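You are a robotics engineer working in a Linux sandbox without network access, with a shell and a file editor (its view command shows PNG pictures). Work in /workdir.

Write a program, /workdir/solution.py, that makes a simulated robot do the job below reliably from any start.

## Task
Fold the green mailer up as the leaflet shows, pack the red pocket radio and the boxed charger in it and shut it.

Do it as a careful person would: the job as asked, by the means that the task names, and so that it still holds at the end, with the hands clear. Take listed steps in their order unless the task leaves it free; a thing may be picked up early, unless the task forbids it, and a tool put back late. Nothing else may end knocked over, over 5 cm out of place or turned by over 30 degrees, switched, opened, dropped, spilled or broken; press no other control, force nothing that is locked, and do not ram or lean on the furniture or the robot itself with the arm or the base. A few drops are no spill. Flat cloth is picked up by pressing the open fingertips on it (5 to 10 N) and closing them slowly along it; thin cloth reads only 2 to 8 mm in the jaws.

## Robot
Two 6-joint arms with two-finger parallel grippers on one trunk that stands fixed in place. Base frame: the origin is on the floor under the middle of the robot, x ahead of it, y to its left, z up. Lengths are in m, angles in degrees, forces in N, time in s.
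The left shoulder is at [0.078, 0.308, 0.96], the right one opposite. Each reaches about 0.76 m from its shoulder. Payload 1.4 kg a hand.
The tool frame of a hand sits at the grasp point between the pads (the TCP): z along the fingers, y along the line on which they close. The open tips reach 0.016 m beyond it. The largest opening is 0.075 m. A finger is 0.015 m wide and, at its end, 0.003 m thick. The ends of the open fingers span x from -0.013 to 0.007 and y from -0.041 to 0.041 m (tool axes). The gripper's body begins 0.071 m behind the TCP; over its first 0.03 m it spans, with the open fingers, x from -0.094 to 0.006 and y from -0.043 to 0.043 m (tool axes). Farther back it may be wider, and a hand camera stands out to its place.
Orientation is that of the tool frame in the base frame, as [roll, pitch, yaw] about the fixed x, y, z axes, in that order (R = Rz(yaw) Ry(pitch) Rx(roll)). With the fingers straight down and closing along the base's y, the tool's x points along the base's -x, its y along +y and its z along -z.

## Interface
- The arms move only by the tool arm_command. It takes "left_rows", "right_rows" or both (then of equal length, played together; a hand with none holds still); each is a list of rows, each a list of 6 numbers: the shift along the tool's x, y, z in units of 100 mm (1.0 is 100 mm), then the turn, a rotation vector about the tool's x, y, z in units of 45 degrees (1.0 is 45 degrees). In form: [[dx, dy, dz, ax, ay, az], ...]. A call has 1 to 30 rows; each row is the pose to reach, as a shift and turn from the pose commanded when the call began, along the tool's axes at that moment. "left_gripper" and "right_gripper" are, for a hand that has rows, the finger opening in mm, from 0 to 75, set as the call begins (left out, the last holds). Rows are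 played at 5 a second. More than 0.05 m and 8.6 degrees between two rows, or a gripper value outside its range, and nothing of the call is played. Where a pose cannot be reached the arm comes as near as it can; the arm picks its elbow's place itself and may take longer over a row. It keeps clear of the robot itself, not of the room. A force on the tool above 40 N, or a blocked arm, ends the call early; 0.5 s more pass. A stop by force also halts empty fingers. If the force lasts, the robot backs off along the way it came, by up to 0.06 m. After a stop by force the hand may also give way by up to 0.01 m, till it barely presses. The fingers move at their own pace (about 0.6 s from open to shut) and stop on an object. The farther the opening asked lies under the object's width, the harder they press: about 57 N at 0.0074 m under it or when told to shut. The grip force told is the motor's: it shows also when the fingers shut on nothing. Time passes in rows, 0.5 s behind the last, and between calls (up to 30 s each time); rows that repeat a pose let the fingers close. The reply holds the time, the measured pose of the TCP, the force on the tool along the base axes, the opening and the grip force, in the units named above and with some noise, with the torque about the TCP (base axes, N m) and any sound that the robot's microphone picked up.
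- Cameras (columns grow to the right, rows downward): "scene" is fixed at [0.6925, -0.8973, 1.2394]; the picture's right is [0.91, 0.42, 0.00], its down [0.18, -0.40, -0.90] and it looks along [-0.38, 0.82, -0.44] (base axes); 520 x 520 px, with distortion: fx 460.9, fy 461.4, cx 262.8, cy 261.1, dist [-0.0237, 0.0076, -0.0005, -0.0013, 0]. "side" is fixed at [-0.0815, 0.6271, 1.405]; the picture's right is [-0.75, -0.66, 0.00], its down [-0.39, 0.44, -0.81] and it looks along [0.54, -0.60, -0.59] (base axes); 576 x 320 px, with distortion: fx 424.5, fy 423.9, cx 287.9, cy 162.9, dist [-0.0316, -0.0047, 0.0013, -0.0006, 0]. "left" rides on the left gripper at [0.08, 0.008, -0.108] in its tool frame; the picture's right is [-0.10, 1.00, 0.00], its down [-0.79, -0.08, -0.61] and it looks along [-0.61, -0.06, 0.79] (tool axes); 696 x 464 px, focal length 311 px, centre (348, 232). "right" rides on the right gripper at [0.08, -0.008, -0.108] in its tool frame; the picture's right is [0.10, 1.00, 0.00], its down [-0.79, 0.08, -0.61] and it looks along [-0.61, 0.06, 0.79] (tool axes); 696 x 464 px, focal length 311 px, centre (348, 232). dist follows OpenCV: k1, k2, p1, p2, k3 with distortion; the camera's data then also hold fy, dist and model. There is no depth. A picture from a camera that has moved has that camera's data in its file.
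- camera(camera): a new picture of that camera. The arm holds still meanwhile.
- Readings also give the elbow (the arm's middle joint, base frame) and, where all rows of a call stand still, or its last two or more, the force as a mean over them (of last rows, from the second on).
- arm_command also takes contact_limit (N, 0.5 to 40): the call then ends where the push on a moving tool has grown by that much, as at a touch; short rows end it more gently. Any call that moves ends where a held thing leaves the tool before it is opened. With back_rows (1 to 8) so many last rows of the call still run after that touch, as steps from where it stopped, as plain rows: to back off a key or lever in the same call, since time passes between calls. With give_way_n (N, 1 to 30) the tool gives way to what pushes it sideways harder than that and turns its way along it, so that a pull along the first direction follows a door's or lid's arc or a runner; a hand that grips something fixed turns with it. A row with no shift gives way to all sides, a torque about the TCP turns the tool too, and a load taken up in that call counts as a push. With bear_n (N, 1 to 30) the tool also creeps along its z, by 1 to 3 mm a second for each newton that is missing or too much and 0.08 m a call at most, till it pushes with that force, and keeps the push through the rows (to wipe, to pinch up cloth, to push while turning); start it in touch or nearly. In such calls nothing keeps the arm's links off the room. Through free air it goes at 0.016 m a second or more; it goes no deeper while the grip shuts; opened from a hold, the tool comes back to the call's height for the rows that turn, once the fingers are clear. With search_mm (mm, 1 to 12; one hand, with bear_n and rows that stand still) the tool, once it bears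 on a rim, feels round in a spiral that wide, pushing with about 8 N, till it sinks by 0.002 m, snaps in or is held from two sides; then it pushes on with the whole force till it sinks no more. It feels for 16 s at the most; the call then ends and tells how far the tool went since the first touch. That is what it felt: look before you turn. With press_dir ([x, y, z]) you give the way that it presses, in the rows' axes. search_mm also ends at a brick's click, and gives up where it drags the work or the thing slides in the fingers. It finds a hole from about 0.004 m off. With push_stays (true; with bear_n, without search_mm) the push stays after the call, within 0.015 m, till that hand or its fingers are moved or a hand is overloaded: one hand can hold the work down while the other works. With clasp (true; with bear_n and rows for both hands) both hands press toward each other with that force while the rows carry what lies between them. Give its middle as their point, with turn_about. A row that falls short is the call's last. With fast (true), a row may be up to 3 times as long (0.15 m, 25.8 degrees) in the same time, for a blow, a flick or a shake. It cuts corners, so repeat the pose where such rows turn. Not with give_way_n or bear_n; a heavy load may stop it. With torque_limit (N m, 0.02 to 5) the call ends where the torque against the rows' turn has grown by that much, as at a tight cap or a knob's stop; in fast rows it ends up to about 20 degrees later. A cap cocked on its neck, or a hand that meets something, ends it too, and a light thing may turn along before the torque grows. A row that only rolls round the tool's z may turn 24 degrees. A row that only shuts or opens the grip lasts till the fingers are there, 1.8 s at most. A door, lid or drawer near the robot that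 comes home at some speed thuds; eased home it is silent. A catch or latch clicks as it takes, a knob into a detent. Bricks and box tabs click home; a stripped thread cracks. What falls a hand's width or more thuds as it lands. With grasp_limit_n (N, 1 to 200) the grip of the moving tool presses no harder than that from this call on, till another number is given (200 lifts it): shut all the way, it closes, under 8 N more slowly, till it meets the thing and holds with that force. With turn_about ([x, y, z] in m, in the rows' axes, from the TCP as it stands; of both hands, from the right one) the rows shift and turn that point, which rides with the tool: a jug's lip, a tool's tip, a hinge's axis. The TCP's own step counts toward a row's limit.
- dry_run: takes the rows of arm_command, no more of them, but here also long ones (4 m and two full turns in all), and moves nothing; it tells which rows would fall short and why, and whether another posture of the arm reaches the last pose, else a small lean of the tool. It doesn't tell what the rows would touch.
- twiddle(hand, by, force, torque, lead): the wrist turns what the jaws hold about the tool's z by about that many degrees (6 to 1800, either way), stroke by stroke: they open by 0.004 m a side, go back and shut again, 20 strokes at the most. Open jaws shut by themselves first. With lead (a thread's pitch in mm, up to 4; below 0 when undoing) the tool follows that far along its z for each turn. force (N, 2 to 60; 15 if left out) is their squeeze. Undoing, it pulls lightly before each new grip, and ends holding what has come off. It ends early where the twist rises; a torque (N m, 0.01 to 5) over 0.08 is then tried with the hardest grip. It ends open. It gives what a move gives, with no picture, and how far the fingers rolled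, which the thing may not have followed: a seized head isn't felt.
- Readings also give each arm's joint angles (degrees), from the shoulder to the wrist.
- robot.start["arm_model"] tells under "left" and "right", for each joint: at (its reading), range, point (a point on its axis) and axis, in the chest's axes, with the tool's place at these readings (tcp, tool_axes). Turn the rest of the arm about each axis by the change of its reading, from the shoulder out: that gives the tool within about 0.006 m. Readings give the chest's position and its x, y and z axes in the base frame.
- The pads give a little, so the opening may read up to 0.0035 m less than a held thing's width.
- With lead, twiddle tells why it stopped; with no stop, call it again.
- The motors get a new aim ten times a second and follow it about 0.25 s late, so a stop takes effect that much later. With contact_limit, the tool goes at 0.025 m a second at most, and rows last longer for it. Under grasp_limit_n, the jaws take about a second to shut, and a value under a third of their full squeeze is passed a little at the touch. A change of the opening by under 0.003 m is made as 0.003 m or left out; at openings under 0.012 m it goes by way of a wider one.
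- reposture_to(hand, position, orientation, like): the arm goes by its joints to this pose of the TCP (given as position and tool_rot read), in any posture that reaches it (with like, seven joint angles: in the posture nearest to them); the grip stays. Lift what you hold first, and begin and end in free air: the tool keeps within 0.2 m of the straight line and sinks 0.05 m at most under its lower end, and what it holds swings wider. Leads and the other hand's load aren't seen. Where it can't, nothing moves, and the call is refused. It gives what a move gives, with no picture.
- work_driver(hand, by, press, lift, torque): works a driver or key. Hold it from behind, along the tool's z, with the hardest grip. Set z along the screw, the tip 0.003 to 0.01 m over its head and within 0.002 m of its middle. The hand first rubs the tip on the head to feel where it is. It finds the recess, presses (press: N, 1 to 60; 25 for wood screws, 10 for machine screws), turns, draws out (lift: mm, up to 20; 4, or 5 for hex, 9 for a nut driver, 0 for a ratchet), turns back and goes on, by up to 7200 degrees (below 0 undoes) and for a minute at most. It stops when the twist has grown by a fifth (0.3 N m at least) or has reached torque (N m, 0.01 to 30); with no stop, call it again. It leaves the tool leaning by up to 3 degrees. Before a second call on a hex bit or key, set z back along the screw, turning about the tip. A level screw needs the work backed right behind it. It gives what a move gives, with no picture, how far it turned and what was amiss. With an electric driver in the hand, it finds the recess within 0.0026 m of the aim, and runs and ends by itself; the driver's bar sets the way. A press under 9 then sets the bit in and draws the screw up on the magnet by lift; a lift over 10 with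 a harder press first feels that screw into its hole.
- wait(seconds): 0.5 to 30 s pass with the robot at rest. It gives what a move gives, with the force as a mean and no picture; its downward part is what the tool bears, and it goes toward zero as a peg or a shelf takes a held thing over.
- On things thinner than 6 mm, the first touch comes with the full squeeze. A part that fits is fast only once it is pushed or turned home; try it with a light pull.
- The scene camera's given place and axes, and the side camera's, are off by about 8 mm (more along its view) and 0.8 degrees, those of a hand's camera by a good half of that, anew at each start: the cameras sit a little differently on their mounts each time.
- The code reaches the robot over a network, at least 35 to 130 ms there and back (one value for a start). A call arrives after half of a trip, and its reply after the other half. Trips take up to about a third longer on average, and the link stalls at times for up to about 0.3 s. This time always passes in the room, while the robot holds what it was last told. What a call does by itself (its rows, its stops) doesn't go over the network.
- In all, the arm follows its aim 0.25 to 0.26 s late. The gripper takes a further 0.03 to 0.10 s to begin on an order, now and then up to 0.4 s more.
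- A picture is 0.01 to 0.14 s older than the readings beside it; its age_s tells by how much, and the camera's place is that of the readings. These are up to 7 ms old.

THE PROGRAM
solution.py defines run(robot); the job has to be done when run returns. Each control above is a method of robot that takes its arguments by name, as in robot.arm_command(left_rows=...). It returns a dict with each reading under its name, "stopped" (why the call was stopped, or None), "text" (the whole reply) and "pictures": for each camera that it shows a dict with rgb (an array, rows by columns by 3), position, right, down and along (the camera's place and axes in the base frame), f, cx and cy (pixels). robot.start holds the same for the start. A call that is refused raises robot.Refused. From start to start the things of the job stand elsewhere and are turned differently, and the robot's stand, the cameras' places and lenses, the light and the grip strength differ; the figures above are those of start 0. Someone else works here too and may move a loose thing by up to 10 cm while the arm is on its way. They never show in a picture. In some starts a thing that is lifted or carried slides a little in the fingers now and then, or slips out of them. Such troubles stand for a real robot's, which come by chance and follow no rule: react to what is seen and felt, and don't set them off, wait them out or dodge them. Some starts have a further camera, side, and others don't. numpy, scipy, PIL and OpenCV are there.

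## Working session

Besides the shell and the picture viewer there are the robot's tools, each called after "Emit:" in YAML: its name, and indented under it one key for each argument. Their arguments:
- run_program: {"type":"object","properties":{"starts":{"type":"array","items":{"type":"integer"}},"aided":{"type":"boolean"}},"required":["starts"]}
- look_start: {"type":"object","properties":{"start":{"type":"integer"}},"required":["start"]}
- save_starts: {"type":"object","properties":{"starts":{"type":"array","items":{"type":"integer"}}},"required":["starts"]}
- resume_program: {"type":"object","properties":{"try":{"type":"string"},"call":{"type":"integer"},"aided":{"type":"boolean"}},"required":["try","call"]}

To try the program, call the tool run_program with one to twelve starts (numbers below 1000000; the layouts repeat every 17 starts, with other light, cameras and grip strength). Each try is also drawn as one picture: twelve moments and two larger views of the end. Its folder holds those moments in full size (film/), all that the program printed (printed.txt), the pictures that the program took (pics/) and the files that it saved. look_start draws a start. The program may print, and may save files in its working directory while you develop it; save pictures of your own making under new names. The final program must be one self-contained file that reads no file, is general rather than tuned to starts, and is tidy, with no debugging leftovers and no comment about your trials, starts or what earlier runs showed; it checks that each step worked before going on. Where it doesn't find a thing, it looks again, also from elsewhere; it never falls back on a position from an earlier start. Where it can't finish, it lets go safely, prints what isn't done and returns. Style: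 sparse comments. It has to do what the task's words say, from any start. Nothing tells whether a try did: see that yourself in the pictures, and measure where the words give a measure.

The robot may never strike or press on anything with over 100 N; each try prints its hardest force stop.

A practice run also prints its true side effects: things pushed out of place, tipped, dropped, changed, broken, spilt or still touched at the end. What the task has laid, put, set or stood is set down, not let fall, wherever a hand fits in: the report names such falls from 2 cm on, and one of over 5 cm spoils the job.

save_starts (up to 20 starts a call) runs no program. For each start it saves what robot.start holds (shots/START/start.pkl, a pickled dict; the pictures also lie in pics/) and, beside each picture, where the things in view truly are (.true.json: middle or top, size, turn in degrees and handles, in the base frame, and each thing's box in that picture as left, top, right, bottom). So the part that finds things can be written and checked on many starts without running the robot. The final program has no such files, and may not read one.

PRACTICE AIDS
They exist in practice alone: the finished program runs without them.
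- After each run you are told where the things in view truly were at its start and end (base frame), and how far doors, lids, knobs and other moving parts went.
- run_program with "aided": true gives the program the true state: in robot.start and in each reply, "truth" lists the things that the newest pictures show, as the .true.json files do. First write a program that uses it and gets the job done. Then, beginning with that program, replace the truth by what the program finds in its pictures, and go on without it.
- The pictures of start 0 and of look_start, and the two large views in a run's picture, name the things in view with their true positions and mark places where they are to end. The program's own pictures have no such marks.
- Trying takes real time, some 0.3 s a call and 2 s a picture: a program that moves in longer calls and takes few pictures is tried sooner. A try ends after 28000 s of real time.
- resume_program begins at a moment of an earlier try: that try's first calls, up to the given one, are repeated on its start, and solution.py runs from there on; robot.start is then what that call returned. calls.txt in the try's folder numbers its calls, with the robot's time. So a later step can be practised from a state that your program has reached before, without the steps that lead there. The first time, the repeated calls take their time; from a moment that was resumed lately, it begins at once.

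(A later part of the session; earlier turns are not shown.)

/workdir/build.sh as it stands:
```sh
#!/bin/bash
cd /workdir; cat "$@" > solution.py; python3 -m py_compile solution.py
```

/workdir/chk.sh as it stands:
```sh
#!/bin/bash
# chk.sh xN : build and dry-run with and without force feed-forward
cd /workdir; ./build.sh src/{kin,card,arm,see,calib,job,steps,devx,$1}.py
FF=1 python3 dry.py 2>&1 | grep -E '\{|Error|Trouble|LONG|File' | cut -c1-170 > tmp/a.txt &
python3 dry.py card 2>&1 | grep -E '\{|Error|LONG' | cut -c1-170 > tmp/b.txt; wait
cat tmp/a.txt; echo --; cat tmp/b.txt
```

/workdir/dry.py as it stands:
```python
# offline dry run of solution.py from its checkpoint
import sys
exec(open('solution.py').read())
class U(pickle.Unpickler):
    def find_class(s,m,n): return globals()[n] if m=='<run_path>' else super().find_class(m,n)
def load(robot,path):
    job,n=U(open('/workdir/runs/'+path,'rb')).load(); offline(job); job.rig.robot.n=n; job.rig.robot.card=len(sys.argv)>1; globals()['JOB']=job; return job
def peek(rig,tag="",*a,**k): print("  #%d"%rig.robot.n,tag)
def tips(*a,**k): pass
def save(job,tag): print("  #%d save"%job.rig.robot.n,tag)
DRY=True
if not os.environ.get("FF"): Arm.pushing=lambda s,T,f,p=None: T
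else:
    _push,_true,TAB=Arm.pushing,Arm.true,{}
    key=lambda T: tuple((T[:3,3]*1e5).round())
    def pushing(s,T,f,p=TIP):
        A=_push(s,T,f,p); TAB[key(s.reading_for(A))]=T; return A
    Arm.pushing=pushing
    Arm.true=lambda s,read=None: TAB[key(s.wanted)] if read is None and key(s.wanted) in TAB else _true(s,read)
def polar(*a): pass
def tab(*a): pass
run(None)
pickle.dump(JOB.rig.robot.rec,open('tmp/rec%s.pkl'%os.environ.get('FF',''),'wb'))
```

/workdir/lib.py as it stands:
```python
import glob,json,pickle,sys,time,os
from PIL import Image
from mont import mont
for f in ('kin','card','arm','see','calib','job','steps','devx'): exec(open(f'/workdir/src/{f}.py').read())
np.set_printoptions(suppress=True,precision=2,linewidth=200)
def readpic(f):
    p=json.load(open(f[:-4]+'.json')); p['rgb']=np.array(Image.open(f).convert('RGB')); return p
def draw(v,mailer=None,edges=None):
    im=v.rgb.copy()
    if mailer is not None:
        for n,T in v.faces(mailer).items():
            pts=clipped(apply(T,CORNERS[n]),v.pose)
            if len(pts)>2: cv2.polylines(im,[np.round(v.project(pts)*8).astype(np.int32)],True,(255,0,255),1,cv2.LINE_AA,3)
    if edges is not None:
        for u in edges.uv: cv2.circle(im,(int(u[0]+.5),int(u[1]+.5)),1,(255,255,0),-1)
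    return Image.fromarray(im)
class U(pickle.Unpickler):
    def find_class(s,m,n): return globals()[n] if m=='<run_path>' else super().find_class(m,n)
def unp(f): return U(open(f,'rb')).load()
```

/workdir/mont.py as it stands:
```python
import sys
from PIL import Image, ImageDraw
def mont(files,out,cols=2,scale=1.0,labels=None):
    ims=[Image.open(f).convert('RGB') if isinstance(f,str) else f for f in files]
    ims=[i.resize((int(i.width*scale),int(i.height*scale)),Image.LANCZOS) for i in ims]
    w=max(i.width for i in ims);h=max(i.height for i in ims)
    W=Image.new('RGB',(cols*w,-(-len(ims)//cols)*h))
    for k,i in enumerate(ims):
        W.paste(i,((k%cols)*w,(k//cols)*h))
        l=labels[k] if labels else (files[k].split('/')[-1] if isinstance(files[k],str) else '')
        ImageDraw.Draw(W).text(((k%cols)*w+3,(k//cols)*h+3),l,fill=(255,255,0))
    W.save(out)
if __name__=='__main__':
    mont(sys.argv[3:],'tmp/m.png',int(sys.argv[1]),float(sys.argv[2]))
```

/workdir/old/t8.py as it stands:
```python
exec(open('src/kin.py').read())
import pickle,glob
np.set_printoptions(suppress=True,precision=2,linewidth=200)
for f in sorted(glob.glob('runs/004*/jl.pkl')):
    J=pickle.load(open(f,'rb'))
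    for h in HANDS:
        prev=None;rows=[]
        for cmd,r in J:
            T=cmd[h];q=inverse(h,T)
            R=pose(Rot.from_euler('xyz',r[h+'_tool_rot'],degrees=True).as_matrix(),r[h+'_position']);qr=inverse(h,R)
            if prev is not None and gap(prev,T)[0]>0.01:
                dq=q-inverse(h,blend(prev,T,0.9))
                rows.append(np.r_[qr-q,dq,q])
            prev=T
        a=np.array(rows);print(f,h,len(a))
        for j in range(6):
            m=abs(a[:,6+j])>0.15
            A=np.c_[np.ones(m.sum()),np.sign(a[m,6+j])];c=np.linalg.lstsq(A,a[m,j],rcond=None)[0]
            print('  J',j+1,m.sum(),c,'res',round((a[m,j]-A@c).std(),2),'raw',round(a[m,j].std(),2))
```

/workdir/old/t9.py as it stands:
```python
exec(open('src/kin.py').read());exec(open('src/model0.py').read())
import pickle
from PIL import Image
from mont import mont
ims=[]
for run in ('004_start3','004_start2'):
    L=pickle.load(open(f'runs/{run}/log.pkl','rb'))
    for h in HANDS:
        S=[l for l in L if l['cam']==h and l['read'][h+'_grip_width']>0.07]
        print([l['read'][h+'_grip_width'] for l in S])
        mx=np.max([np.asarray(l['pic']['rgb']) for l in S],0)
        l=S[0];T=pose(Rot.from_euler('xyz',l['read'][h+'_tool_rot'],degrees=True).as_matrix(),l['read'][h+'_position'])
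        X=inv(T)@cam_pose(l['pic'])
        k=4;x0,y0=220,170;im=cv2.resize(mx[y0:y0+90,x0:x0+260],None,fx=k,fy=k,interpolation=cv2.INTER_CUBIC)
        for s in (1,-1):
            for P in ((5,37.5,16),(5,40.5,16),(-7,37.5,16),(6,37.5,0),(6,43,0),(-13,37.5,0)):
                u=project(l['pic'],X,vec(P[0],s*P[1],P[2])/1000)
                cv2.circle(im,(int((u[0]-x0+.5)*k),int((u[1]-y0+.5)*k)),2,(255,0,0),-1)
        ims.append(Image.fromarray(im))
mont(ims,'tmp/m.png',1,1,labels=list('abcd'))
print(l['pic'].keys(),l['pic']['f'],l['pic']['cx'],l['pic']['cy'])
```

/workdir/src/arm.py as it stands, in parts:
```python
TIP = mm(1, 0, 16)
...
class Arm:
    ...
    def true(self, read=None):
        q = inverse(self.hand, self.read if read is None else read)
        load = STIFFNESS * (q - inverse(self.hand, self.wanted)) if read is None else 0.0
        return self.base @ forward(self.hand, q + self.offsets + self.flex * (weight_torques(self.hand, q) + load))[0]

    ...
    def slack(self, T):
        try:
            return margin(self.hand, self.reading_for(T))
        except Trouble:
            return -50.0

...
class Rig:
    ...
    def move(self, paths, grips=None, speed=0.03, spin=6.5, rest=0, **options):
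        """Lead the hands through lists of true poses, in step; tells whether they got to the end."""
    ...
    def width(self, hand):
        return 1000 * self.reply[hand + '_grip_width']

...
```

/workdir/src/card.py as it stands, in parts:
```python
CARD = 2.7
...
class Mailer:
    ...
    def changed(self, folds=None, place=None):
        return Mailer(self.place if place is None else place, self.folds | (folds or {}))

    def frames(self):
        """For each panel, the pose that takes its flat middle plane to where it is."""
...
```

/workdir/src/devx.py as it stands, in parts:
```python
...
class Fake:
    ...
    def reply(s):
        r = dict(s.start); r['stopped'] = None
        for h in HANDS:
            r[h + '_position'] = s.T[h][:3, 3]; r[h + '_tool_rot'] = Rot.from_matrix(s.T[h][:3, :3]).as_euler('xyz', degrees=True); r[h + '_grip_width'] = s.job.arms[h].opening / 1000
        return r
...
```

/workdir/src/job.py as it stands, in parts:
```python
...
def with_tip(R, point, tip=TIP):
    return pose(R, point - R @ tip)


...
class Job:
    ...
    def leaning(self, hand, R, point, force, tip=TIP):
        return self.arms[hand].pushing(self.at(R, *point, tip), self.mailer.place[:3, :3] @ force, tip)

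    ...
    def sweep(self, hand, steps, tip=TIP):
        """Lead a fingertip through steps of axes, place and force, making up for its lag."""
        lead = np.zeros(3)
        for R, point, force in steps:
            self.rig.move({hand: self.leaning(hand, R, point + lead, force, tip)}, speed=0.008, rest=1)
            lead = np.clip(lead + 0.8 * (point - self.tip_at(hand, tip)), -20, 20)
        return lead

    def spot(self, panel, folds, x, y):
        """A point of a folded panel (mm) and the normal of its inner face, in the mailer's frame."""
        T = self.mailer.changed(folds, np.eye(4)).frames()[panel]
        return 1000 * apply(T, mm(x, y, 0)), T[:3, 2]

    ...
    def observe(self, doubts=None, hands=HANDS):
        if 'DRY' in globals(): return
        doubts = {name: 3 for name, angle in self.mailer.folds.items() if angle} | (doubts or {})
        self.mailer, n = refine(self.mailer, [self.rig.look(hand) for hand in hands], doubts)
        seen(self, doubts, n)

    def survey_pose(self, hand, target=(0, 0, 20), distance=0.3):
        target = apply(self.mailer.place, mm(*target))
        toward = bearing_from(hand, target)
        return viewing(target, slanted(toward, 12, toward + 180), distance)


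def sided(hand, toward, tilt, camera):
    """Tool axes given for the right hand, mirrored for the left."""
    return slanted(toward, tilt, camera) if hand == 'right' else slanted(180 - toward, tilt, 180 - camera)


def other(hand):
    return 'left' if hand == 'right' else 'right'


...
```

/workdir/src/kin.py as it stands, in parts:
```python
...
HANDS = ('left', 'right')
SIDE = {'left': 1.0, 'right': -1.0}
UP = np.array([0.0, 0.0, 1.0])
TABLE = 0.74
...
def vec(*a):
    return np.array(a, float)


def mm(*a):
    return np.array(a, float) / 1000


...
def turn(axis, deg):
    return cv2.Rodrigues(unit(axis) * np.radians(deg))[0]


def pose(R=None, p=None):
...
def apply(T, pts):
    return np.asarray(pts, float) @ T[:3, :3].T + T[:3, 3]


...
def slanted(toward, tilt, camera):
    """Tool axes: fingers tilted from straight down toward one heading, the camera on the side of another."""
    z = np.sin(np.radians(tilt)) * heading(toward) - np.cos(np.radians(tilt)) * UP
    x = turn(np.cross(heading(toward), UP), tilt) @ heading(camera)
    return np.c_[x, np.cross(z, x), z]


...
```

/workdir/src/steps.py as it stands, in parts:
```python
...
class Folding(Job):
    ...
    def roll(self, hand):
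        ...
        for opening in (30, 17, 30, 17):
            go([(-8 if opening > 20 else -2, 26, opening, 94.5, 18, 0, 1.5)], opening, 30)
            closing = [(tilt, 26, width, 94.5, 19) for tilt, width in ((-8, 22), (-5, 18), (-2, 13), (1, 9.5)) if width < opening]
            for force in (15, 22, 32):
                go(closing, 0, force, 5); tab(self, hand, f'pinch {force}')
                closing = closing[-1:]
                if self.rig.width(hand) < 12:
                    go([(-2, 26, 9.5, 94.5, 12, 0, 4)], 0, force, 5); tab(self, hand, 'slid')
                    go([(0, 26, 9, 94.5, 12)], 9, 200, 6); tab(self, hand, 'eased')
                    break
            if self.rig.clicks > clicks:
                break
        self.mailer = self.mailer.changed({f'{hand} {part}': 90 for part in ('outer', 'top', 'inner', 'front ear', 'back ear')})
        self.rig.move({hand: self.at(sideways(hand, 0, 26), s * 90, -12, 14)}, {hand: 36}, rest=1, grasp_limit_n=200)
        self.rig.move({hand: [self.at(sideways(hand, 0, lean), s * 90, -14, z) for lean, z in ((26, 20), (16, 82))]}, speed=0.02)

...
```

```bash
cd /workdir; sed -i 's/go(\[(0, 26, 9, 94.5, 12)\], 9, 200, 6)/go([(0, 26, 9, 94.5, 12)], 9, force, 6)/' src/steps.py; ls runs/059_start13 runs/059_start13/pics | tail -22; cat src/see.py src/calib.py
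```

```text
399_left.json
399_left.png
409_right.json
409_right.png
411_right.json
411_right.png
413_right.json
413_right.png
417_right.json
417_right.png
419_right.json
419_right.png
421_right.json
421_right.png
427_right.json
427_right.png
433_left.json
433_left.png
434_right.json
434_right.png
435_right.json
435_right.png


class View:
    """A picture with its camera."""

    def __init__(self, picture, camera):
        self.camera, self.pose, self.tool = camera, camera_pose(picture), None
        self.rgb = np.ascontiguousarray(picture['rgb'], np.uint8)
        self.focal = vec(picture['f'], picture.get('fy', picture['f']))
        self.centre = vec(picture['cx'], picture['cy']) - 0.5
        self.dist = picture.get('dist')
        r, g, b = cv2.split(cv2.GaussianBlur(self.rgb.astype(np.float32), (0, 0), 0.8))
        self.tint = g - r
        self.green = (g - np.maximum(r, b) > 0.2 * g + 3) & (g > 22)
        self.plain = (g - r < 0.1 * g) & (r > 75)

    def project(self, pts, camera=None):
        q = apply(inv(self.pose if camera is None else camera), pts)
        xy = q[..., :2] / np.maximum(q[..., 2:], 0.005)
        if self.dist is not None:
            k1, k2, p1, p2, k3 = self.dist
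            x, y = xy[..., 0], xy[..., 1]
            r2 = np.minimum(x * x + y * y, 1.5)
            k = 1 + r2 * (k1 + r2 * (k2 + r2 * k3))
            xy = np.stack([x * k + 2 * p1 * x * y + p2 * (r2 + 2 * x * x),
                           y * k + p1 * (r2 + 2 * y * y) + 2 * p2 * x * y], -1)
        return np.clip(xy * self.focal + self.centre, -9000, 9000)

    def sample(self, image, uv, outside=0.0):
        return map_coordinates(np.asarray(image, np.float32), [uv[..., 1], uv[..., 0]], order=1, cval=outside)

    def faces(self, mailer):
        """For each panel, the pose of the face that the camera sees."""
        out = {}
        for name, T in mailer.frames().items():
            facing = np.sign((self.pose[:3, 3] - T[:3, 3]) @ T[:3, 2])
            out[name] = T @ pose(p=mm(0, 0, facing * CARD / 2))
        return out

    def silhouette(self, mailer):
        mask = np.zeros(self.green.shape, np.uint8)
        for name, T in self.faces(mailer).items():
            pts = clipped(apply(T, CORNERS[name]), self.pose)
            if len(pts) > 2:
                cv2.fillPoly(mask, [np.round(self.project(pts) * 8).astype(np.int32)], 1, shift=3)
        return mask

    def edges(self, mailer, reach):
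        """Matches of the mailer's outline with the picture's green edges, sought up to reach pixels away."""
        mask = cv2.morphologyEx(self.silhouette(mailer), cv2.MORPH_CLOSE, np.ones((7, 7), np.uint8))
        frames = mailer.frames()
        names, local, uv, tangent, outward = [], [], [], [], []
        for name, T in self.faces(mailer).items():
            pts, normals = RIMS[name]
            ahead = apply(inv(self.pose) @ T, pts)[:, 2] > 0.03
            pts, normals = pts[ahead], normals[ahead]
            here = self.project(apply(T, pts))
            names += [name] * len(pts)
            local.append(apply(inv(frames[name]) @ T, pts))
            uv.append(here)
            tangent.append(self.project(apply(T, pts + 0.001 * np.cross(UP, normals))) - here)
            outward.append(self.project(apply(T, pts + 0.001 * normals)) - here)
        local, uv, tangent, outward = map(np.vstack, (local, uv, tangent, outward))
        normal = tangent[:, ::-1] * (1, -1) / (np.linalg.norm(tangent, axis=1)[:, None] + 1e-9)
        normal *= np.sign((normal * outward).sum(1))[:, None]
        rim = (self.sample(mask, uv + 2.5 * normal, 1) < 0.1) & (self.sample(mask, uv - 2.5 * normal) > 0.9)
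        names, local, uv, normal = np.array(names)[rim], local[rim], uv[rim], normal[rim]
        steps = np.arange(-reach - 5, reach + 5.1, 0.5)
        line = uv[:, None] + normal[:, None] * steps[:, None]
        tint = self.sample(self.tint, line, np.nan)
        drop = np.nan_to_num(tint[:, 8:-12] - tint[:, 12:-8])
        drop *= self.sample(self.plain, line[:, 20:]) * self.sample(self.green, line[:, 4:-16]) > 0.5
        best = np.clip((drop * (1 - 0.3 * (steps[10:-10] / reach) ** 2)).argmax(1), 1, drop.shape[1] - 2)
        a, b, c = (drop[np.arange(len(best)), best + k] for k in (-1, 0, 1))
        shift = steps[10:-10][best] + np.clip(0.25 * (a - c) / np.minimum(a - 2 * b + c, -1e-3), -0.5, 0.5)
        ok = (b > 9) & (np.abs(shift) < reach - 0.3)
        return Edges(self, names[ok], local[ok], (uv + normal * shift[:, None])[ok], normal[ok])


class Edges:
    def __init__(self, view, names, local, uv, normal):
        self.view, self.names, self.local, self.uv, self.normal = view, names, local, uv, normal
        self.groups = {name: names == name for name in set(names)}

    def points(self, frames):
        pts = np.zeros_like(self.local)
        for name, group in self.groups.items():
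            pts[group] = apply(frames[name], self.local[group])
        return pts

    def misses(self, pts, camera=None):
        return ((self.view.project(pts, camera) - self.uv) * self.normal).sum(1)


def clipped(pts, camera):
    """The part of a polygon that lies before the camera."""
    depth = (pts - camera[:3, 3]) @ camera[:3, 2] - 0.02
    if depth.min() > 0:
        return pts
    out = []
    for a, b, da, db in zip(pts, np.roll(pts, -1, 0), depth, np.roll(depth, -1)):
        if da > 0:
            out.append(a)
        if da * db < 0:
            out.append(a + (b - a) * da / (da - db))
    return np.array(out)


CELL = 0.005
GRID = np.stack(np.meshgrid(np.arange(-0.1, 1.05, CELL), np.arange(-0.8, 0.8, CELL), [TABLE], indexing='ij'), -1)[:, :, 0]


def from_above(view, image, height=0.0):
    pts = GRID + height * UP
    ahead = (pts - view.pose[:3, 3]) @ view.pose[:3, 2] > 0.6 * np.linalg.norm(pts - view.pose[:3, 3], axis=-1)
    return view.sample(image, view.project(pts)) * ahead


def find_blank(views):
    """Rough place of the flat blank, and the share of it that was seen."""
    evidence = np.mean([from_above(v, v.green.astype(np.float32) - v.plain) for v in views], 0).astype(np.float32)
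    best, half = (-np.inf,), 56
    for yaw in range(0, 360, 4):
        shape = np.zeros((2 * half + 1, 2 * half + 1), np.float32)
        for pts in Mailer(pose(turn(UP, yaw))).corners():
            cv2.fillPoly(shape, [np.round((pts[:, 1::-1] / CELL + half) * 8).astype(np.int32)], 1.0, shift=3)
        padded = cv2.copyMakeBorder(evidence, half, half, half, half, cv2.BORDER_CONSTANT)
        score = cv2.matchTemplate(padded, cv2.GaussianBlur(shape, (0, 0), 1.5), cv2.TM_CCORR) / shape.sum()
        i, j = np.unravel_index(score.argmax(), score.shape)
        best = max(best, (score[i, j], *GRID[i, j, :2], yaw))
    return on_table(*best[1:]), best[0]


def register(view, mailer, reaches=(40, 25, 15, 8, 5, 3, 3)):
    """Move the view's camera till the mailer fits the picture; gives the weights of that pose, or None."""
    start = view.pose
    for reach in reaches:
        edges = view.edges(mailer, reach)
        if len(edges.uv) < 60:
            break
        pts = edges.points(mailer.frames())
        fit = least_squares(lambda x: np.r_[edges.misses(pts, view.pose @ nudge(x[:6])) + x[6], reach * x[6] / 2],
                            np.zeros(7), loss='cauchy', f_scale=max(0.7, reach / 6), x_scale=[1, 1, 1, 4, 4, 4, 1], ftol=1e-4)
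        view.pose = view.pose @ nudge(fit.x[:6])
    else:
        if np.sum(np.abs(fit.fun) < 1) > 100 and np.median(np.abs(fit.fun)) < 0.7:
            spread = 2.5 * np.linalg.inv(fit.jac.T @ fit.jac)[:6, :6] + np.diag(vec(0.08, 0.08, 0.08, 0.3, 0.3, 0.3) ** 2)
            return np.linalg.cholesky(np.linalg.inv(spread)).T
    view.pose = start
    return None


FINGER_CORNERS = np.array([mm(6.8, 39, 14.5), mm(6.8, -39, 14.5)])


def finger_corners(views, mount):
    """Pixels of the two open fingertips: they alone are dark in every picture."""
    bright = cv2.GaussianBlur(np.max([v.rgb[..., 1] for v in views], 0).astype(np.float32), (0, 0), 0.6)
    found = []
    for u, v in np.round(views[0].project(FINGER_CORNERS, mount)).astype(int):
        patch = cv2.resize(bright[v - 35:v + 55, u - 45:u + 45], None, fx=4, fy=4, interpolation=cv2.INTER_CUBIC)
        finger, behind = np.percentile(patch[-60:], 12), np.percentile(patch[:140], 25)
        _, labels = cv2.connectedComponents((patch < (finger + behind) / 2).astype(np.uint8))
        bottom = labels[-1][labels[-1] > 0]
        if not len(bottom):
            return None
        rows, cols = np.nonzero(labels == np.bincount(bottom).argmax())
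        top, middle = rows.min(), cols[rows < rows.min() + 7].mean()
        if top < 20:
            return None
        found.append([u - 45 + (middle + 0.5) / 4 - 0.5, v - 35 + top / 4 - 0.5])
    return np.array(found)


def refine(mailer, views, doubts, reaches=(30, 18, 10, 6, 3, 3)):
    """Fit the mailer's place, and the creases whose doubt in degrees is given, to the pictures' edges."""
    def tried(x):
        return mailer.changed({name: mailer.folds[name] + d for name, d in zip(doubts, x[3:])},
                              mailer.place @ nudge((0, 0, x[0], x[1], x[2], 0)))

    def misses(x):
        frames = tried(x).frames()
        px = np.concatenate([e.misses(e.points(frames)) for e in found]) / max(1.0, reach / 5)
        return np.r_[np.sign(px) * np.sqrt(np.log1p(px * px)), 2 * x / spread]

    x, spread = np.zeros(3 + len(doubts)), vec(6, 15, 15, *doubts.values())
    for reach in reaches:
        found = [view.edges(tried(x), reach) for view in views]
        fit = least_squares(misses, x, ftol=1e-3, max_nfev=12)
        x = fit.x
    return tried(x), int(np.sum(np.abs(fit.fun[:-len(x)]) < 1.1))


HAND_HULL = np.array([(x, s * y, z) for s in (1, -1) for x, y, z in (
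    (0, 41, 16), (-80, 60, -60), (6, 60, -60), (-94, 60, -100), (6, 60, -100), (105, 30, -95), (105, 30, -140),
    (-80, 35, -200), (-10, 35, -200))]) / 1000
PARKED = {hand: pose(slanted(0, 10, 180), (0.27, 0.43 * SIDE[hand], 0.93)) for hand in HANDS}


def viewing(target, R, distance):
    """Tool pose whose camera has the target just beyond the fingertips."""
    return pose(R, target - R @ (distance * unit((-0.48, 0, 0.87)) + mm(80, 0, -108)))


def aloft(T):
    """Whether the hand is well above the near part of the table and clear of the robot's beam."""
    x, _, z = apply(T, HAND_HULL).T
    return z.min() > TABLE + 0.08 and np.all((x > 0.16) | (z > 0.98)) and np.all(x < 0.4 + 0.5 * (z - TABLE))


def varied_views(arm, target, count, known):
    """Safe poses that show the target, with joint angles as unlike each other and the known ones as can be."""
    rng, s, pool = np.random.default_rng(len(known)), SIDE[arm.hand], []
    for _ in range(1500):
        R = slanted(s * rng.uniform(-170, 60), rng.uniform(0, 55), 180 + s * rng.uniform(-140, 50))
        T = viewing(target + rng.uniform(-0.05, 0.05, 3) * (1, 1, 0), R, rng.uniform(0.24, 0.42))
        if (R @ unit((-0.48, 0, 0.87)))[2] < -0.68 and s * apply(T, HAND_HULL)[:, 1].min() > -0.3 and aloft(T) \
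                and margin(arm.hand, T) > 6:
            pool.append((inverse(arm.hand, T), T))
    chosen, known, last = [], list(known) or [inverse(arm.hand, PARKED[arm.hand])], PARKED[arm.hand]
    while pool and len(chosen) < count:
        spread = [min(np.linalg.norm((q - k) * (1.5, 1.5, 1.5, 1, 1, 0.6)) for k in known) for q, _ in pool]
        q, T = pool.pop(int(np.argmax(spread)))
        way = [blend(A, T, t) for A in (last, PARKED[arm.hand]) for t in np.linspace(0.1, 0.9, 7)]
        if all(aloft(W) and margin(arm.hand, W) > 2 for W in way):
            chosen.append(T)
            known.append(q)
            last = T
    return chosen


class Calibration:
    """Finds the arms' and hand cameras' errors from pictures of the flat blank."""
    DOUBT = vec(1.2, 1, 1, 3, 3, 3, 0.3, 0.6, 0.05, 8, 4, 2.5, 0.5, 0.5, 0.5, 4, 4, 4, 0.1, 0.1)

    def __init__(self, rig):
        self.rig, self.places, self.sights, self.corners = rig, [], [], {}
        self.errors = np.zeros((2, len(self.DOUBT)))
        self.views = []

    def survey(self, place, count):
        """Take pictures of the blank where it lies now; gives its exact place."""
        self.places.append(place)
        self.views = []
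        for hand, arm in self.rig.arms.items():
            known = [s[1] for s in self.sights if s[0] == hand]
            good = 0
            for T in varied_views(arm, apply(place, mm(0, 50, 0)), 2 * count, known):
                self.rig.move({hand: T}, {hand: 75}, speed=0.042, spin=7.5, rest=2)
                good += self.add(self.rig.look(hand))
                if good == count:
                    break
            self.rig.move({hand: PARKED[hand]}, speed=0.042, spin=7.5)
            if good + len(known) < 3:
                raise Trouble(f'the {hand} camera did not get a clear view of the blank')
            if hand not in self.corners:
                own = [v for v in self.views if v.camera == hand]
                self.corners[hand] = (own[0], finger_corners(own, arm.stated_mount))
        self.solve()
        for view in self.views:
            self.rig.locate(view)
        return self.places[-1]

    def add(self, view):
        self.views.append(view)
        place = self.places[-1]
        weights = register(view, Mailer(place))
        if weights is None:
            place = find_blank([view])[0]
            weights = register(view, Mailer(place))
        if weights is None:
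            return False
        q = inverse(view.camera, view.tool)
        self.sights.append((view.camera, q, weight_torques(view.camera, q), len(self.places) - 1,
                            inv(view.pose) @ place, weights))
        return True

    def solve(self):
        def unpack(x):
            errors = x[:self.errors.size].reshape(2, -1)
            moved = [P @ nudge((0, 0, d[0], d[1], d[2], 0)) for P, d in zip(self.places, x[errors.size:].reshape(-1, 3))]
            for arm, e in zip(self.rig.arms.values(), errors):
                shoulder = pose(p=joint_lines(arm.hand)[0][0])
                arm.offsets, arm.base = e[:6], shoulder @ nudge(e[6:12]) @ inv(shoulder)
                arm.mount = arm.stated_mount @ nudge(e[12:18])
                arm.flex = FLEX + vec(0, 0, 0, e[18], e[19], 0)
            return errors, moved

        def misses(x):
            errors, places = unpack(x)
            out = [(errors / self.DOUBT).ravel()]
            for hand, q, torques, epoch, seen, weights in self.sights:
                arm = self.rig.arms[hand]
                D = seen @ inv(places[epoch]) @ arm.base @ forward(hand, q + arm.offsets + arm.flex * torques)[0] @ arm.mount
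                out.append(weights @ np.r_[np.degrees(cv2.Rodrigues(D[:3, :3])[0].ravel()), 1000 * D[:3, 3]])
            for hand, (view, uv) in self.corners.items():
                if uv is not None:
                    out.append((view.project(FINGER_CORNERS, self.rig.arms[hand].mount) - uv).ravel() / 0.4)
            return np.concatenate(out)

        x = np.r_[self.errors.ravel(), np.zeros(3 * len(self.places))]
        x = least_squares(misses, x, max_nfev=6).x
        self.fit = least_squares(misses, x, loss='soft_l1', f_scale=2.0, max_nfev=8)
        self.errors, self.places = unpack(self.fit.x)
```

View /workdir/runs/059_start13/film.png

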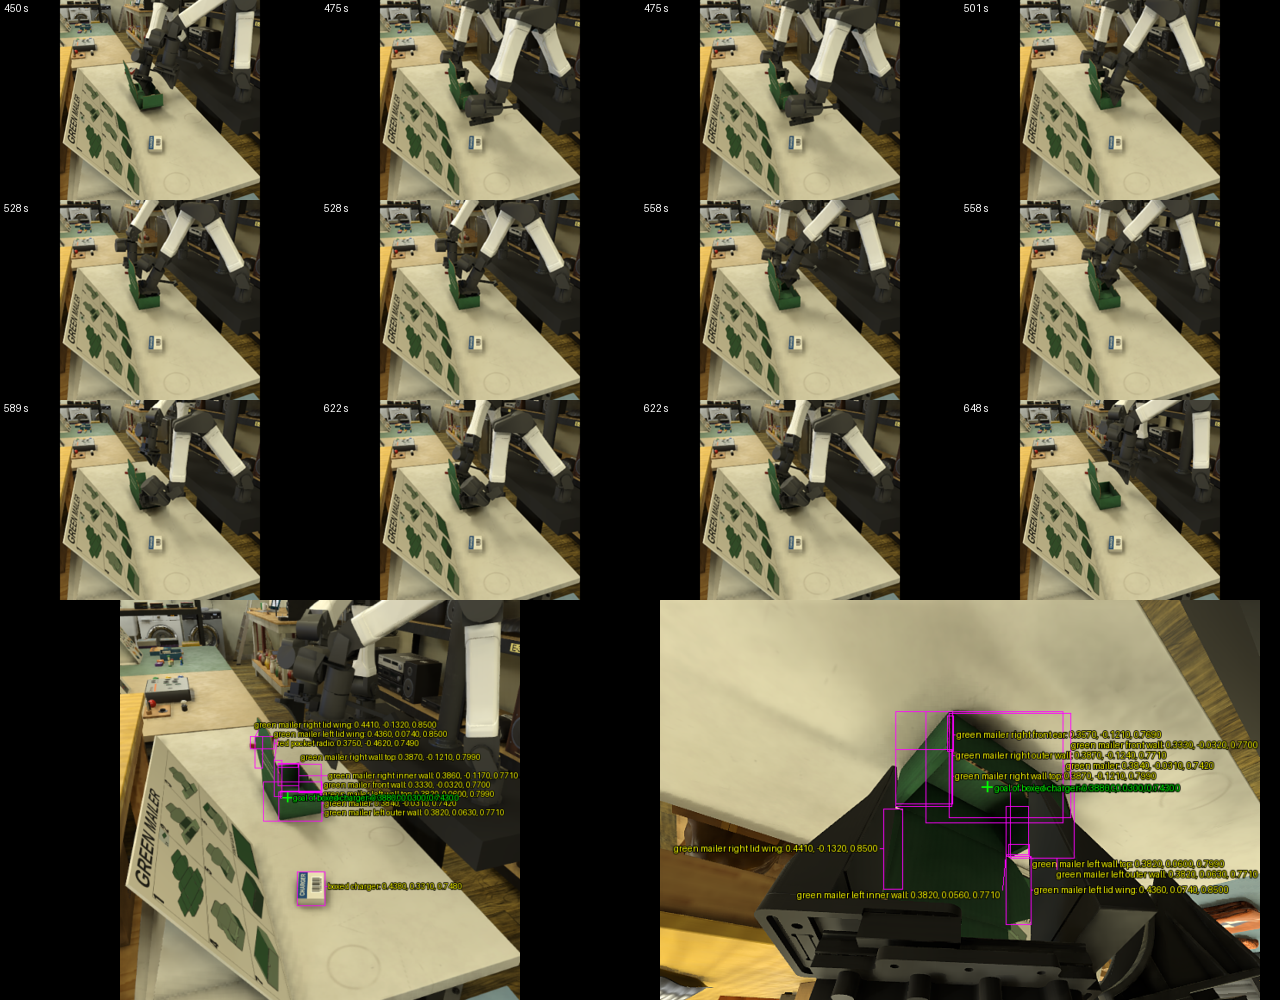

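```bash
cd /workdir
cat opt.py; cat t9.py | head -40; sed -n '/carry/,$p' src/x3.py | head -40
```

```text
from lib import *
from scipy.spatial import cKDTree
from scipy.optimize import differential_evolution
def card_cloud(m, skip=(), step=3):
    P=[]
    for n,T in m.frames().items():
        if n in skip: continue
        c=(CORNERS[n][:,:2]*1000).astype(np.float32); lo,hi=c.min(0),c.max(0)
        g=[(x,y,0) for x in np.linspace(lo[0],hi[0],int((hi[0]-lo[0])/step)+2) for y in np.linspace(lo[1],hi[1],int((hi[1]-lo[1])/step)+2) if cv2.pointPolygonTest(c,(float(x),float(y)),False)>=0]
        P.append(apply(T,np.array(g)/1000))
    return np.vstack(P)
def swept(hand,n0,n1,every=2):
    P=[]
    for f in ('tmp/rec.pkl','tmp/rec1.pkl'):
        r=[e for e in U2(open(f,'rb')).load() if e[1]==hand and n0<=e[0]<=n1]
        P+=[body(hand,e[2],e[3]) for e in r[::every]]
    P=np.vstack(P); return np.unique(np.round(P/0.004),axis=0)*0.004
class U2(pickle.Unpickler):
    def find_class(s,m,n): return globals()[n] if m in('<run_path>','__main__') else super().find_class(m,n)
def beam(P):
    m=(P[:,2]>.83)&(P[:,2]<.94); return (P[m,0].min()-.13)*1000 if m.any() else 99
from scipy.spatial import ConvexHull
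_H={}
def hulls(w):
    if w not in _H:
        parts=[]
        for s in (1,-1):
            parts.append([(x,s*(w/2+y),z) for z,x0,t in ((16,-5,3),(-60,-80,26),(-71,-90,26)) for x in (x0,7) for y in (0,t)])
        parts.append([(x,y,z) for x in (-94,6) for y in (-43,43) for z in (-71,-101)])
        parts.append([(x,y,z) for x in (62,106) for y in (-26,26) for z in (-96,-140)])
        parts.append([(x,y,z) for x in (6,62) for y in (-15,15) for z in (-100,-125)])
        parts.append([(-44+34*np.cos(a),34*np.sin(a),z) for a in np.arange(0,6.2,.52) for z in (-101,-200)])
        _H[w]=[np.unique(ConvexHull(np.array(p,float)).equations.round(5),axis=0) for p in parts]
    return _H[w]
def sdist(T,w,P):
    """signed distance (mm) from points to the hand"""
    q=apply(inv(T),P)*1000
    return min((q@E[:,:3].T+E[:,3]).max(1).min() for E in hulls(w))
from opt import *
job=unp('runs/037_start13/ck_ears.pkl')[0]; M=job.mailer.place
F={'front':83,'back':83,**{f'{h} {w} ear':90 for h in HANDS for w in('front','back')}}
for hand in HANDS:
  o=other(hand); s=-SIDE[hand]; a=job.arms[o]; b=job.arms[hand]
  card=card_cloud(Mailer(M,F),('base',o+' front ear',o+' back ear'),4)
  for plean in (26,18):
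    W=[job.at(sideways(hand,t,plean),s*x,-12,16) for t,x in ((-8,86),(1,90),(8,78),(19,76))]
    L=cKDTree(np.vstack([body(hand,b.reading_for(T),30) for T in W]+[body(hand,T,30) for T in W]))
    for lean,y in ((15,-8),(25,0),(35,10),(42,15)):
        T=job.at(sideways(o,0,lean),-s*90,y,12)
        print(hand,plean,lean,'hands',round(min(L.query(body(o,X,3))[0].min() for X in (T,a.reading_for(T)))*1000),'card',round(sdist(T,20,card)),'j',round(a.slack(T)),'beam',round(beam(body(o,a.reading_for(T),3))))
```

```bash
cd /workdir; cat lib.py t8.py; ls shots/0 shots/0/pics; python3 - <<'E'
import json,glob
for s in range(17):
    seen={}
    for f in glob.glob(f'/workdir/shots/{s}/pics/*.true.json'):
        d=json.load(open(f)); d=d if isinstance(d,list) else d.get('things',d)
        for t in d:
            if 'radio' in t['name'] or 'charger' in t['name']: seen.setdefault(t['name'],[t,[]])[1].append(f.split('_')[-1][:-10])
    if s==0: print(seen)
    print(s,[(k[-5:],v[0].get('size'),v[0].get('yaw'),''.join(c[:2] for c in v[1])) for k,v in seen.items() if 'goal' not in k])
E
```

```text
import glob,json,pickle,sys,time,os
from PIL import Image
from mont import mont
for f in ('kin','card','arm','see','calib','job','steps','devx'): exec(open(f'/workdir/src/{f}.py').read())
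np.set_printoptions(suppress=True,precision=2,linewidth=200)
def readpic(f):
    p=json.load(open(f[:-4]+'.json')); p['rgb']=np.array(Image.open(f).convert('RGB')); return p
def draw(v,mailer=None,edges=None):
    im=v.rgb.copy()
    if mailer is not None:
        for n,T in v.faces(mailer).items():
            pts=clipped(apply(T,CORNERS[n]),v.pose)
            if len(pts)>2: cv2.polylines(im,[np.round(v.project(pts)*8).astype(np.int32)],True,(255,0,255),1,cv2.LINE_AA,3)
    if edges is not None:
        for u in edges.uv: cv2.circle(im,(int(u[0]+.5),int(u[1]+.5)),1,(255,255,0),-1)
    return Image.fromarray(im)
class U(pickle.Unpickler):
    def find_class(s,m,n): return globals()[n] if m=='<run_path>' else super().find_class(m,n)
def unp(f): return U(open(f,'rb')).load()
from lib import *
ims=[]
for s in range(17):
    st=pickle.load(open(f'shots/{s}/start.pkl','rb'))
    v=View(st['pictures']['scene'],'scene')
    im=np.stack([from_above(v,v.rgb[...,k]) for k in range(3)],-1)[20:210].astype(np.uint8)
    im=np.ascontiguousarray(im[::-1,::-1])
    for x in (0.2,0.4,0.6): cv2.line(im,(0,int(189-x/CELL)),(319,int(189-x/CELL)),(255,255,0) if x==.4 else (0,200,255),1)
    for y in (-0.2,0,0.2): cv2.line(im,(int(159-y/CELL),0),(int(159-y/CELL),189),(255,0,255) if y==0 else (0,200,255),1)
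    cv2.putText(im,str(s),(3,14),0,0.5,(255,0,0),2); ims.append(im)
ims+=[ims[0]*0]*3
Image.fromarray(np.vstack([np.hstack(ims[i:i+5]) for i in range(0,20,5)])).save('tmp/m.png')
shots/0:
pics
start.pkl

shots/0/pics:
000_left.json
000_left.png
000_left.true.json
000_right.json
000_right.png
000_right.true.json
000_scene.json
000_scene.png
000_scene.true.json
000_side.json
000_side.png
000_side.true.json
{'red pocket radio': [{'name': 'red pocket radio', 'centre': [0.548, -0.313, 0.749], 'size': [0.098, 0.056, 0.018], 'yaw': 49.0, 'tilt': 0, 'foot_top_z': [0.74, 0.758], 'box': [319, 115, 327, 128]}, ['side', 'scene', 'right', 'left']], 'boxed charger': [{'name': 'boxed charger', 'centre': [0.362, 0.16, 0.748], 'size': [0.075, 0.048, 0.017], 'yaw': -160.0, 'tilt': 0, 'foot_top_z': [0.74, 0.757], 'box': [256, 219, 296, 249]}, ['side', 'scene', 'right', 'left']]}
0 [('radio', [0.098, 0.056, 0.018], 49.0, 'siscrile'), ('arger', [0.075, 0.048, 0.017], -160.0, 'siscrile')]
1 [('radio', [0.098, 0.056, 0.018], -123.0, 'siscrile'), ('arger', [0.075, 0.048, 0.017], 91.0, 'siscrile')]
2 [('radio', [0.098, 0.056, 0.018], -132.0, 'siscrile'), ('arger', [0.075, 0.048, 0.017], 44.0, 'siscrile')]
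3 [('radio', [0.098, 0.056, 0.018], 87.0, 'siscrile'), ('arger', [0.075, 0.048, 0.017], -139.0, 'siscrile')]
4 [('radio', [0.098, 0.056, 0.018], 76.0, 'siscrile'), ('arger', [0.075, 0.048, 0.017], 39.0, 'siscrile')]
5 [('radio', [0.098, 0.056, 0.018], 69.0, 'siscrile'), ('arger', [0.075, 0.048, 0.017], 74.0, 'siscrile')]
6 [('radio', [0.098, 0.056, 0.018], -6.0, 'siscrile'), ('arger', [0.075, 0.048, 0.017], 159.0, 'siscrile')]
7 [('radio', [0.098, 0.056, 0.018], -169.0, 'siscrile'), ('arger', [0.075, 0.048, 0.017], 105.0, 'siscrile')]
8 [('radio', [0.098, 0.056, 0.018], -178.0, 'siscrile'), ('arger', [0.075, 0.048, 0.017], -109.0, 'siscrile')]
9 [('radio', [0.098, 0.056, 0.018], 2.0, 'siscrile'), ('arger', [0.075, 0.048, 0.017], 170.0, 'siscrile')]
10 [('radio', [0.098, 0.056, 0.018], 36.0, 'siscrile'), ('arger', [0.075, 0.048, 0.017], -123.0, 'siscrile')]
11 [('radio', [0.098, 0.056, 0.018], 5.0, 'siscrile'), ('arger', [0.075, 0.048, 0.017], -154.0, 'siscrile')]
12 [('radio', [0.098, 0.056, 0.018], 128.0, 'siscrile'), ('arger', [0.075, 0.048, 0.017], -28.0, 'siscrile')]
13 [('radio', [0.098, 0.056, 0.018], -123.0, 'siscrile'), ('arger', [0.075, 0.048, 0.017], -108.0, 'siscrile')]
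14 [('radio', [0.098, 0.056, 0.018], 49.0, 'siscrile'), ('arger', [0.075, 0.048, 0.017], 126.0, 'siscrile')]
15 [('radio', [0.098, 0.056, 0.018], 24.0, 'siscrile'), ('arger', [0.075, 0.048, 0.017], -79.0, 'siscrile')]
16 [('radio', [0.098, 0.056, 0.018], -176.0, 'siscrile'), ('arger', [0.075, 0.048, 0.017], 22.0, 'siscrile')]
```

```bash
cd /workdir; cat > src/shut.py <<'E'


def upright(hand, tilt):
    """Tool axes that close across the lid, tilted in from this hand's side, the camera outermost."""
    return sided(hand, 180, tilt, 0)


class Shutting(Folding):
    def stow(self, hand, size, level, depth):
        """Set the held thing down in the middle of the box, its underside at a level."""
        s, R = -SIDE[hand], upright(hand, 0)
        z = level + size[2] - depth
        self.rig.move({hand: [self.at(R, s * 210, -40, 105), self.at(R, 0, -30, 100)]})
        self.sweep(hand, [(R, vec(0, -7, 80), np.zeros(3))])
        way = [vec(0, -4, z + 25), vec(0, -4, z + 8), vec(0, -4, z - 1)]
        lead = self.sweep(hand, [(R, point, np.zeros(3)) for point in way])
        tips(self, 'down', hand); peek(self.rig, 'down', hand)
        self.rig.move({}, {hand: size[1] + 5}, rest=2)
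        tips(self, 'open', hand); peek(self.rig, 'open', hand)
        self.rig.move({hand: [self.at(R, *(point + lead * (1, 1, 0))) for point in (vec(0, -4, z + 12), vec(0, -6, z + 30), vec(0, -12, 80))]}, speed=0.008)
        self.rig.move({hand: [self.at(R, 0, -30, 100), self.at(R, s * 150, -50, 110)]})

    def tuck_grip(self, hand, lid, tuck, down=0.0):
        frame = self.mailer.changed({'back': 90, 'lid': lid, 'tuck': tuck}, np.eye(4)).frames()['tuck']
        R = frame[:3, :3] @ turn((1, 0, 0), -90) @ upright(hand, 28)
        return self.leaning(hand, R, 1000 * apply(frame, mm(-SIDE[hand] * 5, 224, 0)), -down * UP)

    def hold_tuck(self, hand):
        T = self.tuck_grip(hand, 0, 0)
        over = T @ pose(p=mm(0, 0, -55))
        front = pose(p=self.mailer.place[:3, :3] @ mm(-SIDE[hand] * 20, -70, 0)) @ over
        self.rig.move({hand: [front, over]}, {hand: 50}, grasp_limit_n=200)
        self.rig.move({hand: T}, speed=0.012, rest=1)
        self.rig.move({}, {hand: 0}, rest=5, grasp_limit_n=40)
        self.rig.move({hand: self.tuck_grip(hand, -4, 4, 7)}, speed=0.008, rest=1)
        tips(self, 'tuck held', hand); peek(self.rig, 'held', other(hand))

    def leave_tuck(self, hand, tuck):
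        T = self.tuck_grip(hand, 0, tuck)
        self.rig.move({hand: T}, speed=0.01, spin=5, rest=1)
        self.rig.move({}, {hand: 30}, rest=2, grasp_limit_n=200)
        over = T @ pose(p=mm(0, 0, -55))
        self.rig.move({hand: [over, pose(p=self.mailer.place[:3, :3] @ mm(-SIDE[hand] * 50, -60 * (tuck < 30), 0)) @ over]}, speed=0.02)

    def wing(self, hand):
        s, name = -SIDE[hand], f'{hand} wing'

        def step(angle, force):
            hold = [np.interp(angle, (0, 60, 110, 165), column) for column in ((175, 165, 140, 120), (55, 55, 55, 55), (265, 255, 230, 210))]
            point, normal = self.spot(name, {'back': 90, 'lid': -4, name: angle}, s * 119, 166)
            return sided(hand, *hold), point - 7 * normal, force * normal

        aside = pose(p=self.mailer.place[:3, :3] @ mm(s * 50, -10, 10))
        first = self.leaning(hand, *step(-25, 0))
        self.rig.move({hand: [pose(p=self.mailer.place[:3, :3] @ mm(0, -90, 0)) @ aside @ first, aside @ first, first]}, {hand: 0})
        self.sweep(hand, [step(*a) for a in ((0, 2), (20, 4), (40, 3.5), (65, 3), (90, 3), (115, 3), (140, 3.3), (158, 3.5))])
        tips(self, 'wing', hand); peek(self.rig, name, hand)
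        self.mailer = self.mailer.changed({name: 86})
        back = [self.leaning(hand, *step(angle, 0)) for angle in (140, 115, 90, 65)]
        self.rig.move({hand: back + [pose(p=self.mailer.place[:3, :3] @ mm(s * 60, -50, 10)) @ back[-1]]}, speed=0.02)

    def fold_tuck(self, hand):
        self.rig.move({hand: [self.tuck_grip(hand, -8, angle, 5) for angle in range(20, 121, 10)]}, speed=0.008, spin=4, rest=2)
        tips(self, 'tuck', hand); peek(self.rig, 'tuck', 'scene')
        self.rig.move({hand: [self.tuck_grip(hand, -5, angle, 3) for angle in (100, 80)]}, speed=0.008, spin=4)
        self.mailer = self.mailer.changed({'tuck': 64})
        self.leave_tuck(hand, 62)
E
cat > src/x10.py <<'E'
def run(robot):
    job = load(robot, '059_start13/ck_box.pkl'); rig = job.rig; job.__class__ = Shutting; rig.watch = False
    level = CARD
    rig.move({h: job.at(upright(h, 0), -SIDE[h] * 200, -50, 120) for h in HANDS}, {h: 75 for h in HANDS})
    for hand, (x, y, yaw), size in (('right', (0.375, -0.462, -123), (98, 56, 18)), ('left', (0.438, 0.331, -108), (75, 48, 17))):
        R = max((slanted(0, 0, yaw + d) for d in (0, 180)), key=lambda R: job.arms[hand].slack(with_tip(R, vec(x, y, TABLE))))
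        at = lambda z: with_tip(R, vec(x, y, TABLE + z / 1000))
        rig.move({hand: [at(100), at(40)]}, rest=1)
        rig.move({hand: at(size[2] - 11)}, speed=0.01, rest=2)
        print('grasp', 1000 * (apply(job.arms[hand].true(), TIP) - (x, y, TABLE)))
        rig.move({}, {hand: 0}, rest=6, grasp_limit_n=12); print('w', rig.width(hand), rig.reply[hand + '_finger_force'])
        rig.move({hand: at(100)}, speed=0.015)
        job.stow(hand, size, level, 11); level += size[2]
        peek(rig, 'stowed', hand)
        if 'DRY' not in globals(): print([(t['name'], t['centre'], t['yaw'], t['tilt']) for t in rig.robot.fresh if 'radio' in t['name'] or 'charger' in t['name']])
        rig.move({hand: job.at(upright(hand, 0), -SIDE[hand] * 200, -50, 120)})
    rig.move({h: job.survey_pose(h, (-SIDE[h] * 60, -20, 40)) for h in HANDS}, {'left': 75, 'right': 75}); job.observe()
    save(job, 'packed')
    job.hold_tuck('right'); job.wing('left'); job.leave_tuck('right', 0)
    job.hold_tuck('left'); job.wing('right'); job.fold_tuck('left')
    rig.move({h: job.survey_pose(h, (-SIDE[h] * 80, -30, 60)) for h in HANDS}, {'left': 75, 'right': 75}); job.observe({'left wing': 6, 'right wing': 6, 'tuck': 8, 'lid': 6})
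    peek(rig, 'ready'); save(job, 'ready')
E
sed -i 's/job,steps,devx/job,steps,shut,devx/' chk.sh; sed -i "s/'job','steps','devx'/'job','steps','shut','devx'/" lib.py; ./chk.sh x10
```

```text
  #382 {'where': (13, [-97.0, 71.0, -133.0], [-128.0, -41.0, -157.0]), 'hands': 1}
  #383 {'where': (3, [-109.0, 39.0, -177.0], [-82.0, 14.0, -216.0]), 'hands': 2}
  #384 {'where': (0, [-97.0, 71.0, -133.0], [-98.0, -17.0, -185.0]), 'hands': 1}
  #385 {'where': (0, [-109.0, 39.0, -177.0], [-78.0, 16.0, -273.0]), 'hands': 3}
  #386 {'where': (0, [-110.0, 38.0, -162.0], [-78.0, 16.0, -273.0]), 'hands': 3}
  #387 {'where': (0, [-110.0, 38.0, -162.0], [-78.0, 16.0, -273.0]), 'hands': 5}
  #388 {'where': (5, [-110.0, 38.0, -162.0], [-80.0, 16.0, -231.0]), 'hands': 1}
  #389 {'where': (0, [-81.0, 81.0, -161.0], [-114.0, -54.0, -181.0]), 'hands': 3}
  #396 {'where': (2, [-106.0, 32.0, -197.0], [-87.0, -36.0, -185.0]), 'hands': 2}
  #397 {'where': (0, [-106.0, 64.0, -176.0], [-91.0, -76.0, -162.0]), 'hands': 3}
  #398 {'where': (3, [-103.0, 6.0, -162.0], [-94.0, -43.0, -101.0]), 'hands': 2}
  #399 {'where': (1, [-102.0, 7.0, -177.0], [-94.0, -43.0, -101.0]), 'hands': 3}
  #400 {'where': (0, [-115.0, 22.0, -148.0], [-85.0, -56.0, -65.0]), 'hands': 2}
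  #401 {'where': (0, [-102.0, 7.0, -177.0], [-94.0, -43.0, -86.0]), 'hands': 3}
  #402 {'where': (4, [-100.0, 9.0, -148.0], [-94.0, -43.0, -101.0]), 'hands': 2}
  #403 {'where': (1, [-120.0, 45.0, -178.0], [-100.0, -52.0, -172.0]), 'hands': 3}
  #424 {'where': (4, [-94.0, -43.0, -71.0], [-61.0, -15.0, -41.0]), 'hands': 14}
  #425 {'where': (0, [-94.0, -43.0, -71.0], [-61.0, -15.0, -41.0]), 'hands': 14}
  #426 {'where': (0, [-94.0, -43.0, -71.0], [-61.0, -15.0, -41.0]), 'hands': 18}
  #437 {'ljoint': -14}
  #438 {'ljoint': -31}
  #439 {'ljoint': -27, 'lbeam': 17}
--
  #382 {'where': (13, [-97.0, 71.0, -133.0], [-128.0, -41.0, -157.0]), 'hands': 1}
  #383 {'where': (3, [-109.0, 39.0, -177.0], [-82.0, 14.0, -216.0]), 'hands': 2}
  #384 {'where': (0, [-97.0, 71.0, -133.0], [-98.0, -17.0, -185.0]), 'hands': 1, 'r:tuck': -1}
  #385 {'r:tuck': 0, 'where': (0, [-109.0, 39.0, -177.0], [-78.0, 16.0, -273.0]), 'hands': 2}
  #386 {'r:tuck': 1, 'where': (1, [-121.0, 54.0, -162.0], [-65.0, 3.0, -272.0]), 'hands': 3, 'r:lid': 2}
  #387 {'r:front': 3, 'r:lid': -1, 'r:tuck': 1, 'r:left wing': 0, 'where': (0, [-121.0, 54.0, -162.0], [-65.0, 3.0, -272.0]), 'hands': 3}
  #388 {'r:lid': -1, 'r:tuck': 1, 'r:left wing': -1, 'where': (4, [-109.0, 39.0, -177.0], [-79.0, 17.0, -253.0]), 'hands': 1}
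  #389 {'where': (0, [-81.0, 81.0, -161.0], [-114.0, -54.0, -181.0]), 'hands': 3}
  #396 {'where': (2, [-106.0, 32.0, -197.0], [-87.0, -36.0, -185.0]), 'hands': 2}
  #397 {'where': (0, [-106.0, 64.0, -176.0], [-91.0, -76.0, -162.0]), 'hands': 3}
  #398 {'where': (3, [-103.0, 6.0, -162.0], [-94.0, -43.0, -101.0]), 'hands': 2}
  #399 {'where': (1, [-102.0, 7.0, -177.0], [-94.0, -43.0, -101.0]), 'hands': 2}
  #400 {'where': (0, [-103.0, 6.0, -162.0], [-94.0, -43.0, -86.0]), 'hands': 4, 'l:tuck': 4}
  #401 {'l:tuck': 4, 'where': (0, [-115.0, 22.0, -148.0], [-85.0, -56.0, -65.0]), 'hands': 4}
  #402 {'l:lid': 4, 'where': (4, [-100.0, 9.0, -148.0], [-94.0, -43.0, -101.0]), 'hands': 1}
  #403 {'where': (1, [-120.0, 45.0, -178.0], [-100.0, -52.0, -172.0]), 'hands': 3}
  #408 {'r:tuck': -1}
  #409 {'r:tuck': -1}
  #411 {'l:left wing': 0}
  #412 {'l:left wing': -1}
  #413 {'l:left wing': 2}
  #414 {'l:left wing': -1}
  #419 {'l:left wing': -1}
  #420 {'r:tuck': -1}
  #424 {'where': (4, [-94.0, -43.0, -71.0], [-61.0, -15.0, -41.0]), 'hands': 14}
  #425 {'l:tuck': -1, 'where': (0, [-94.0, -43.0, -71.0], [-61.0, -15.0, -41.0]), 'hands': 14}
  #426 {'l:tuck': -1, 'where': (0, [-94.0, -26.0, -71.0], [-67.0, -36.0, -47.0]), 'hands': 14}
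  #427 {'where': (0, [-94.0, -26.0, -71.0], [-73.0, -23.0, -53.0]), 'hands': 20}
  #428 {'r:right wing': 0}
  #429 {'r:right wing': 0}
  #430 {'r:right wing': 1}
  #431 {'r:right wing': 2}
  #436 {'r:right wing': -1}
  #437 {'l:tuck': -1, 'ljoint': -23}
  #438 {'ljoint': -36, 'l:front': 2}
  #439 {'ljoint': -32, 'lbeam': 19}
  #440 {'l:tuck': -1}
```

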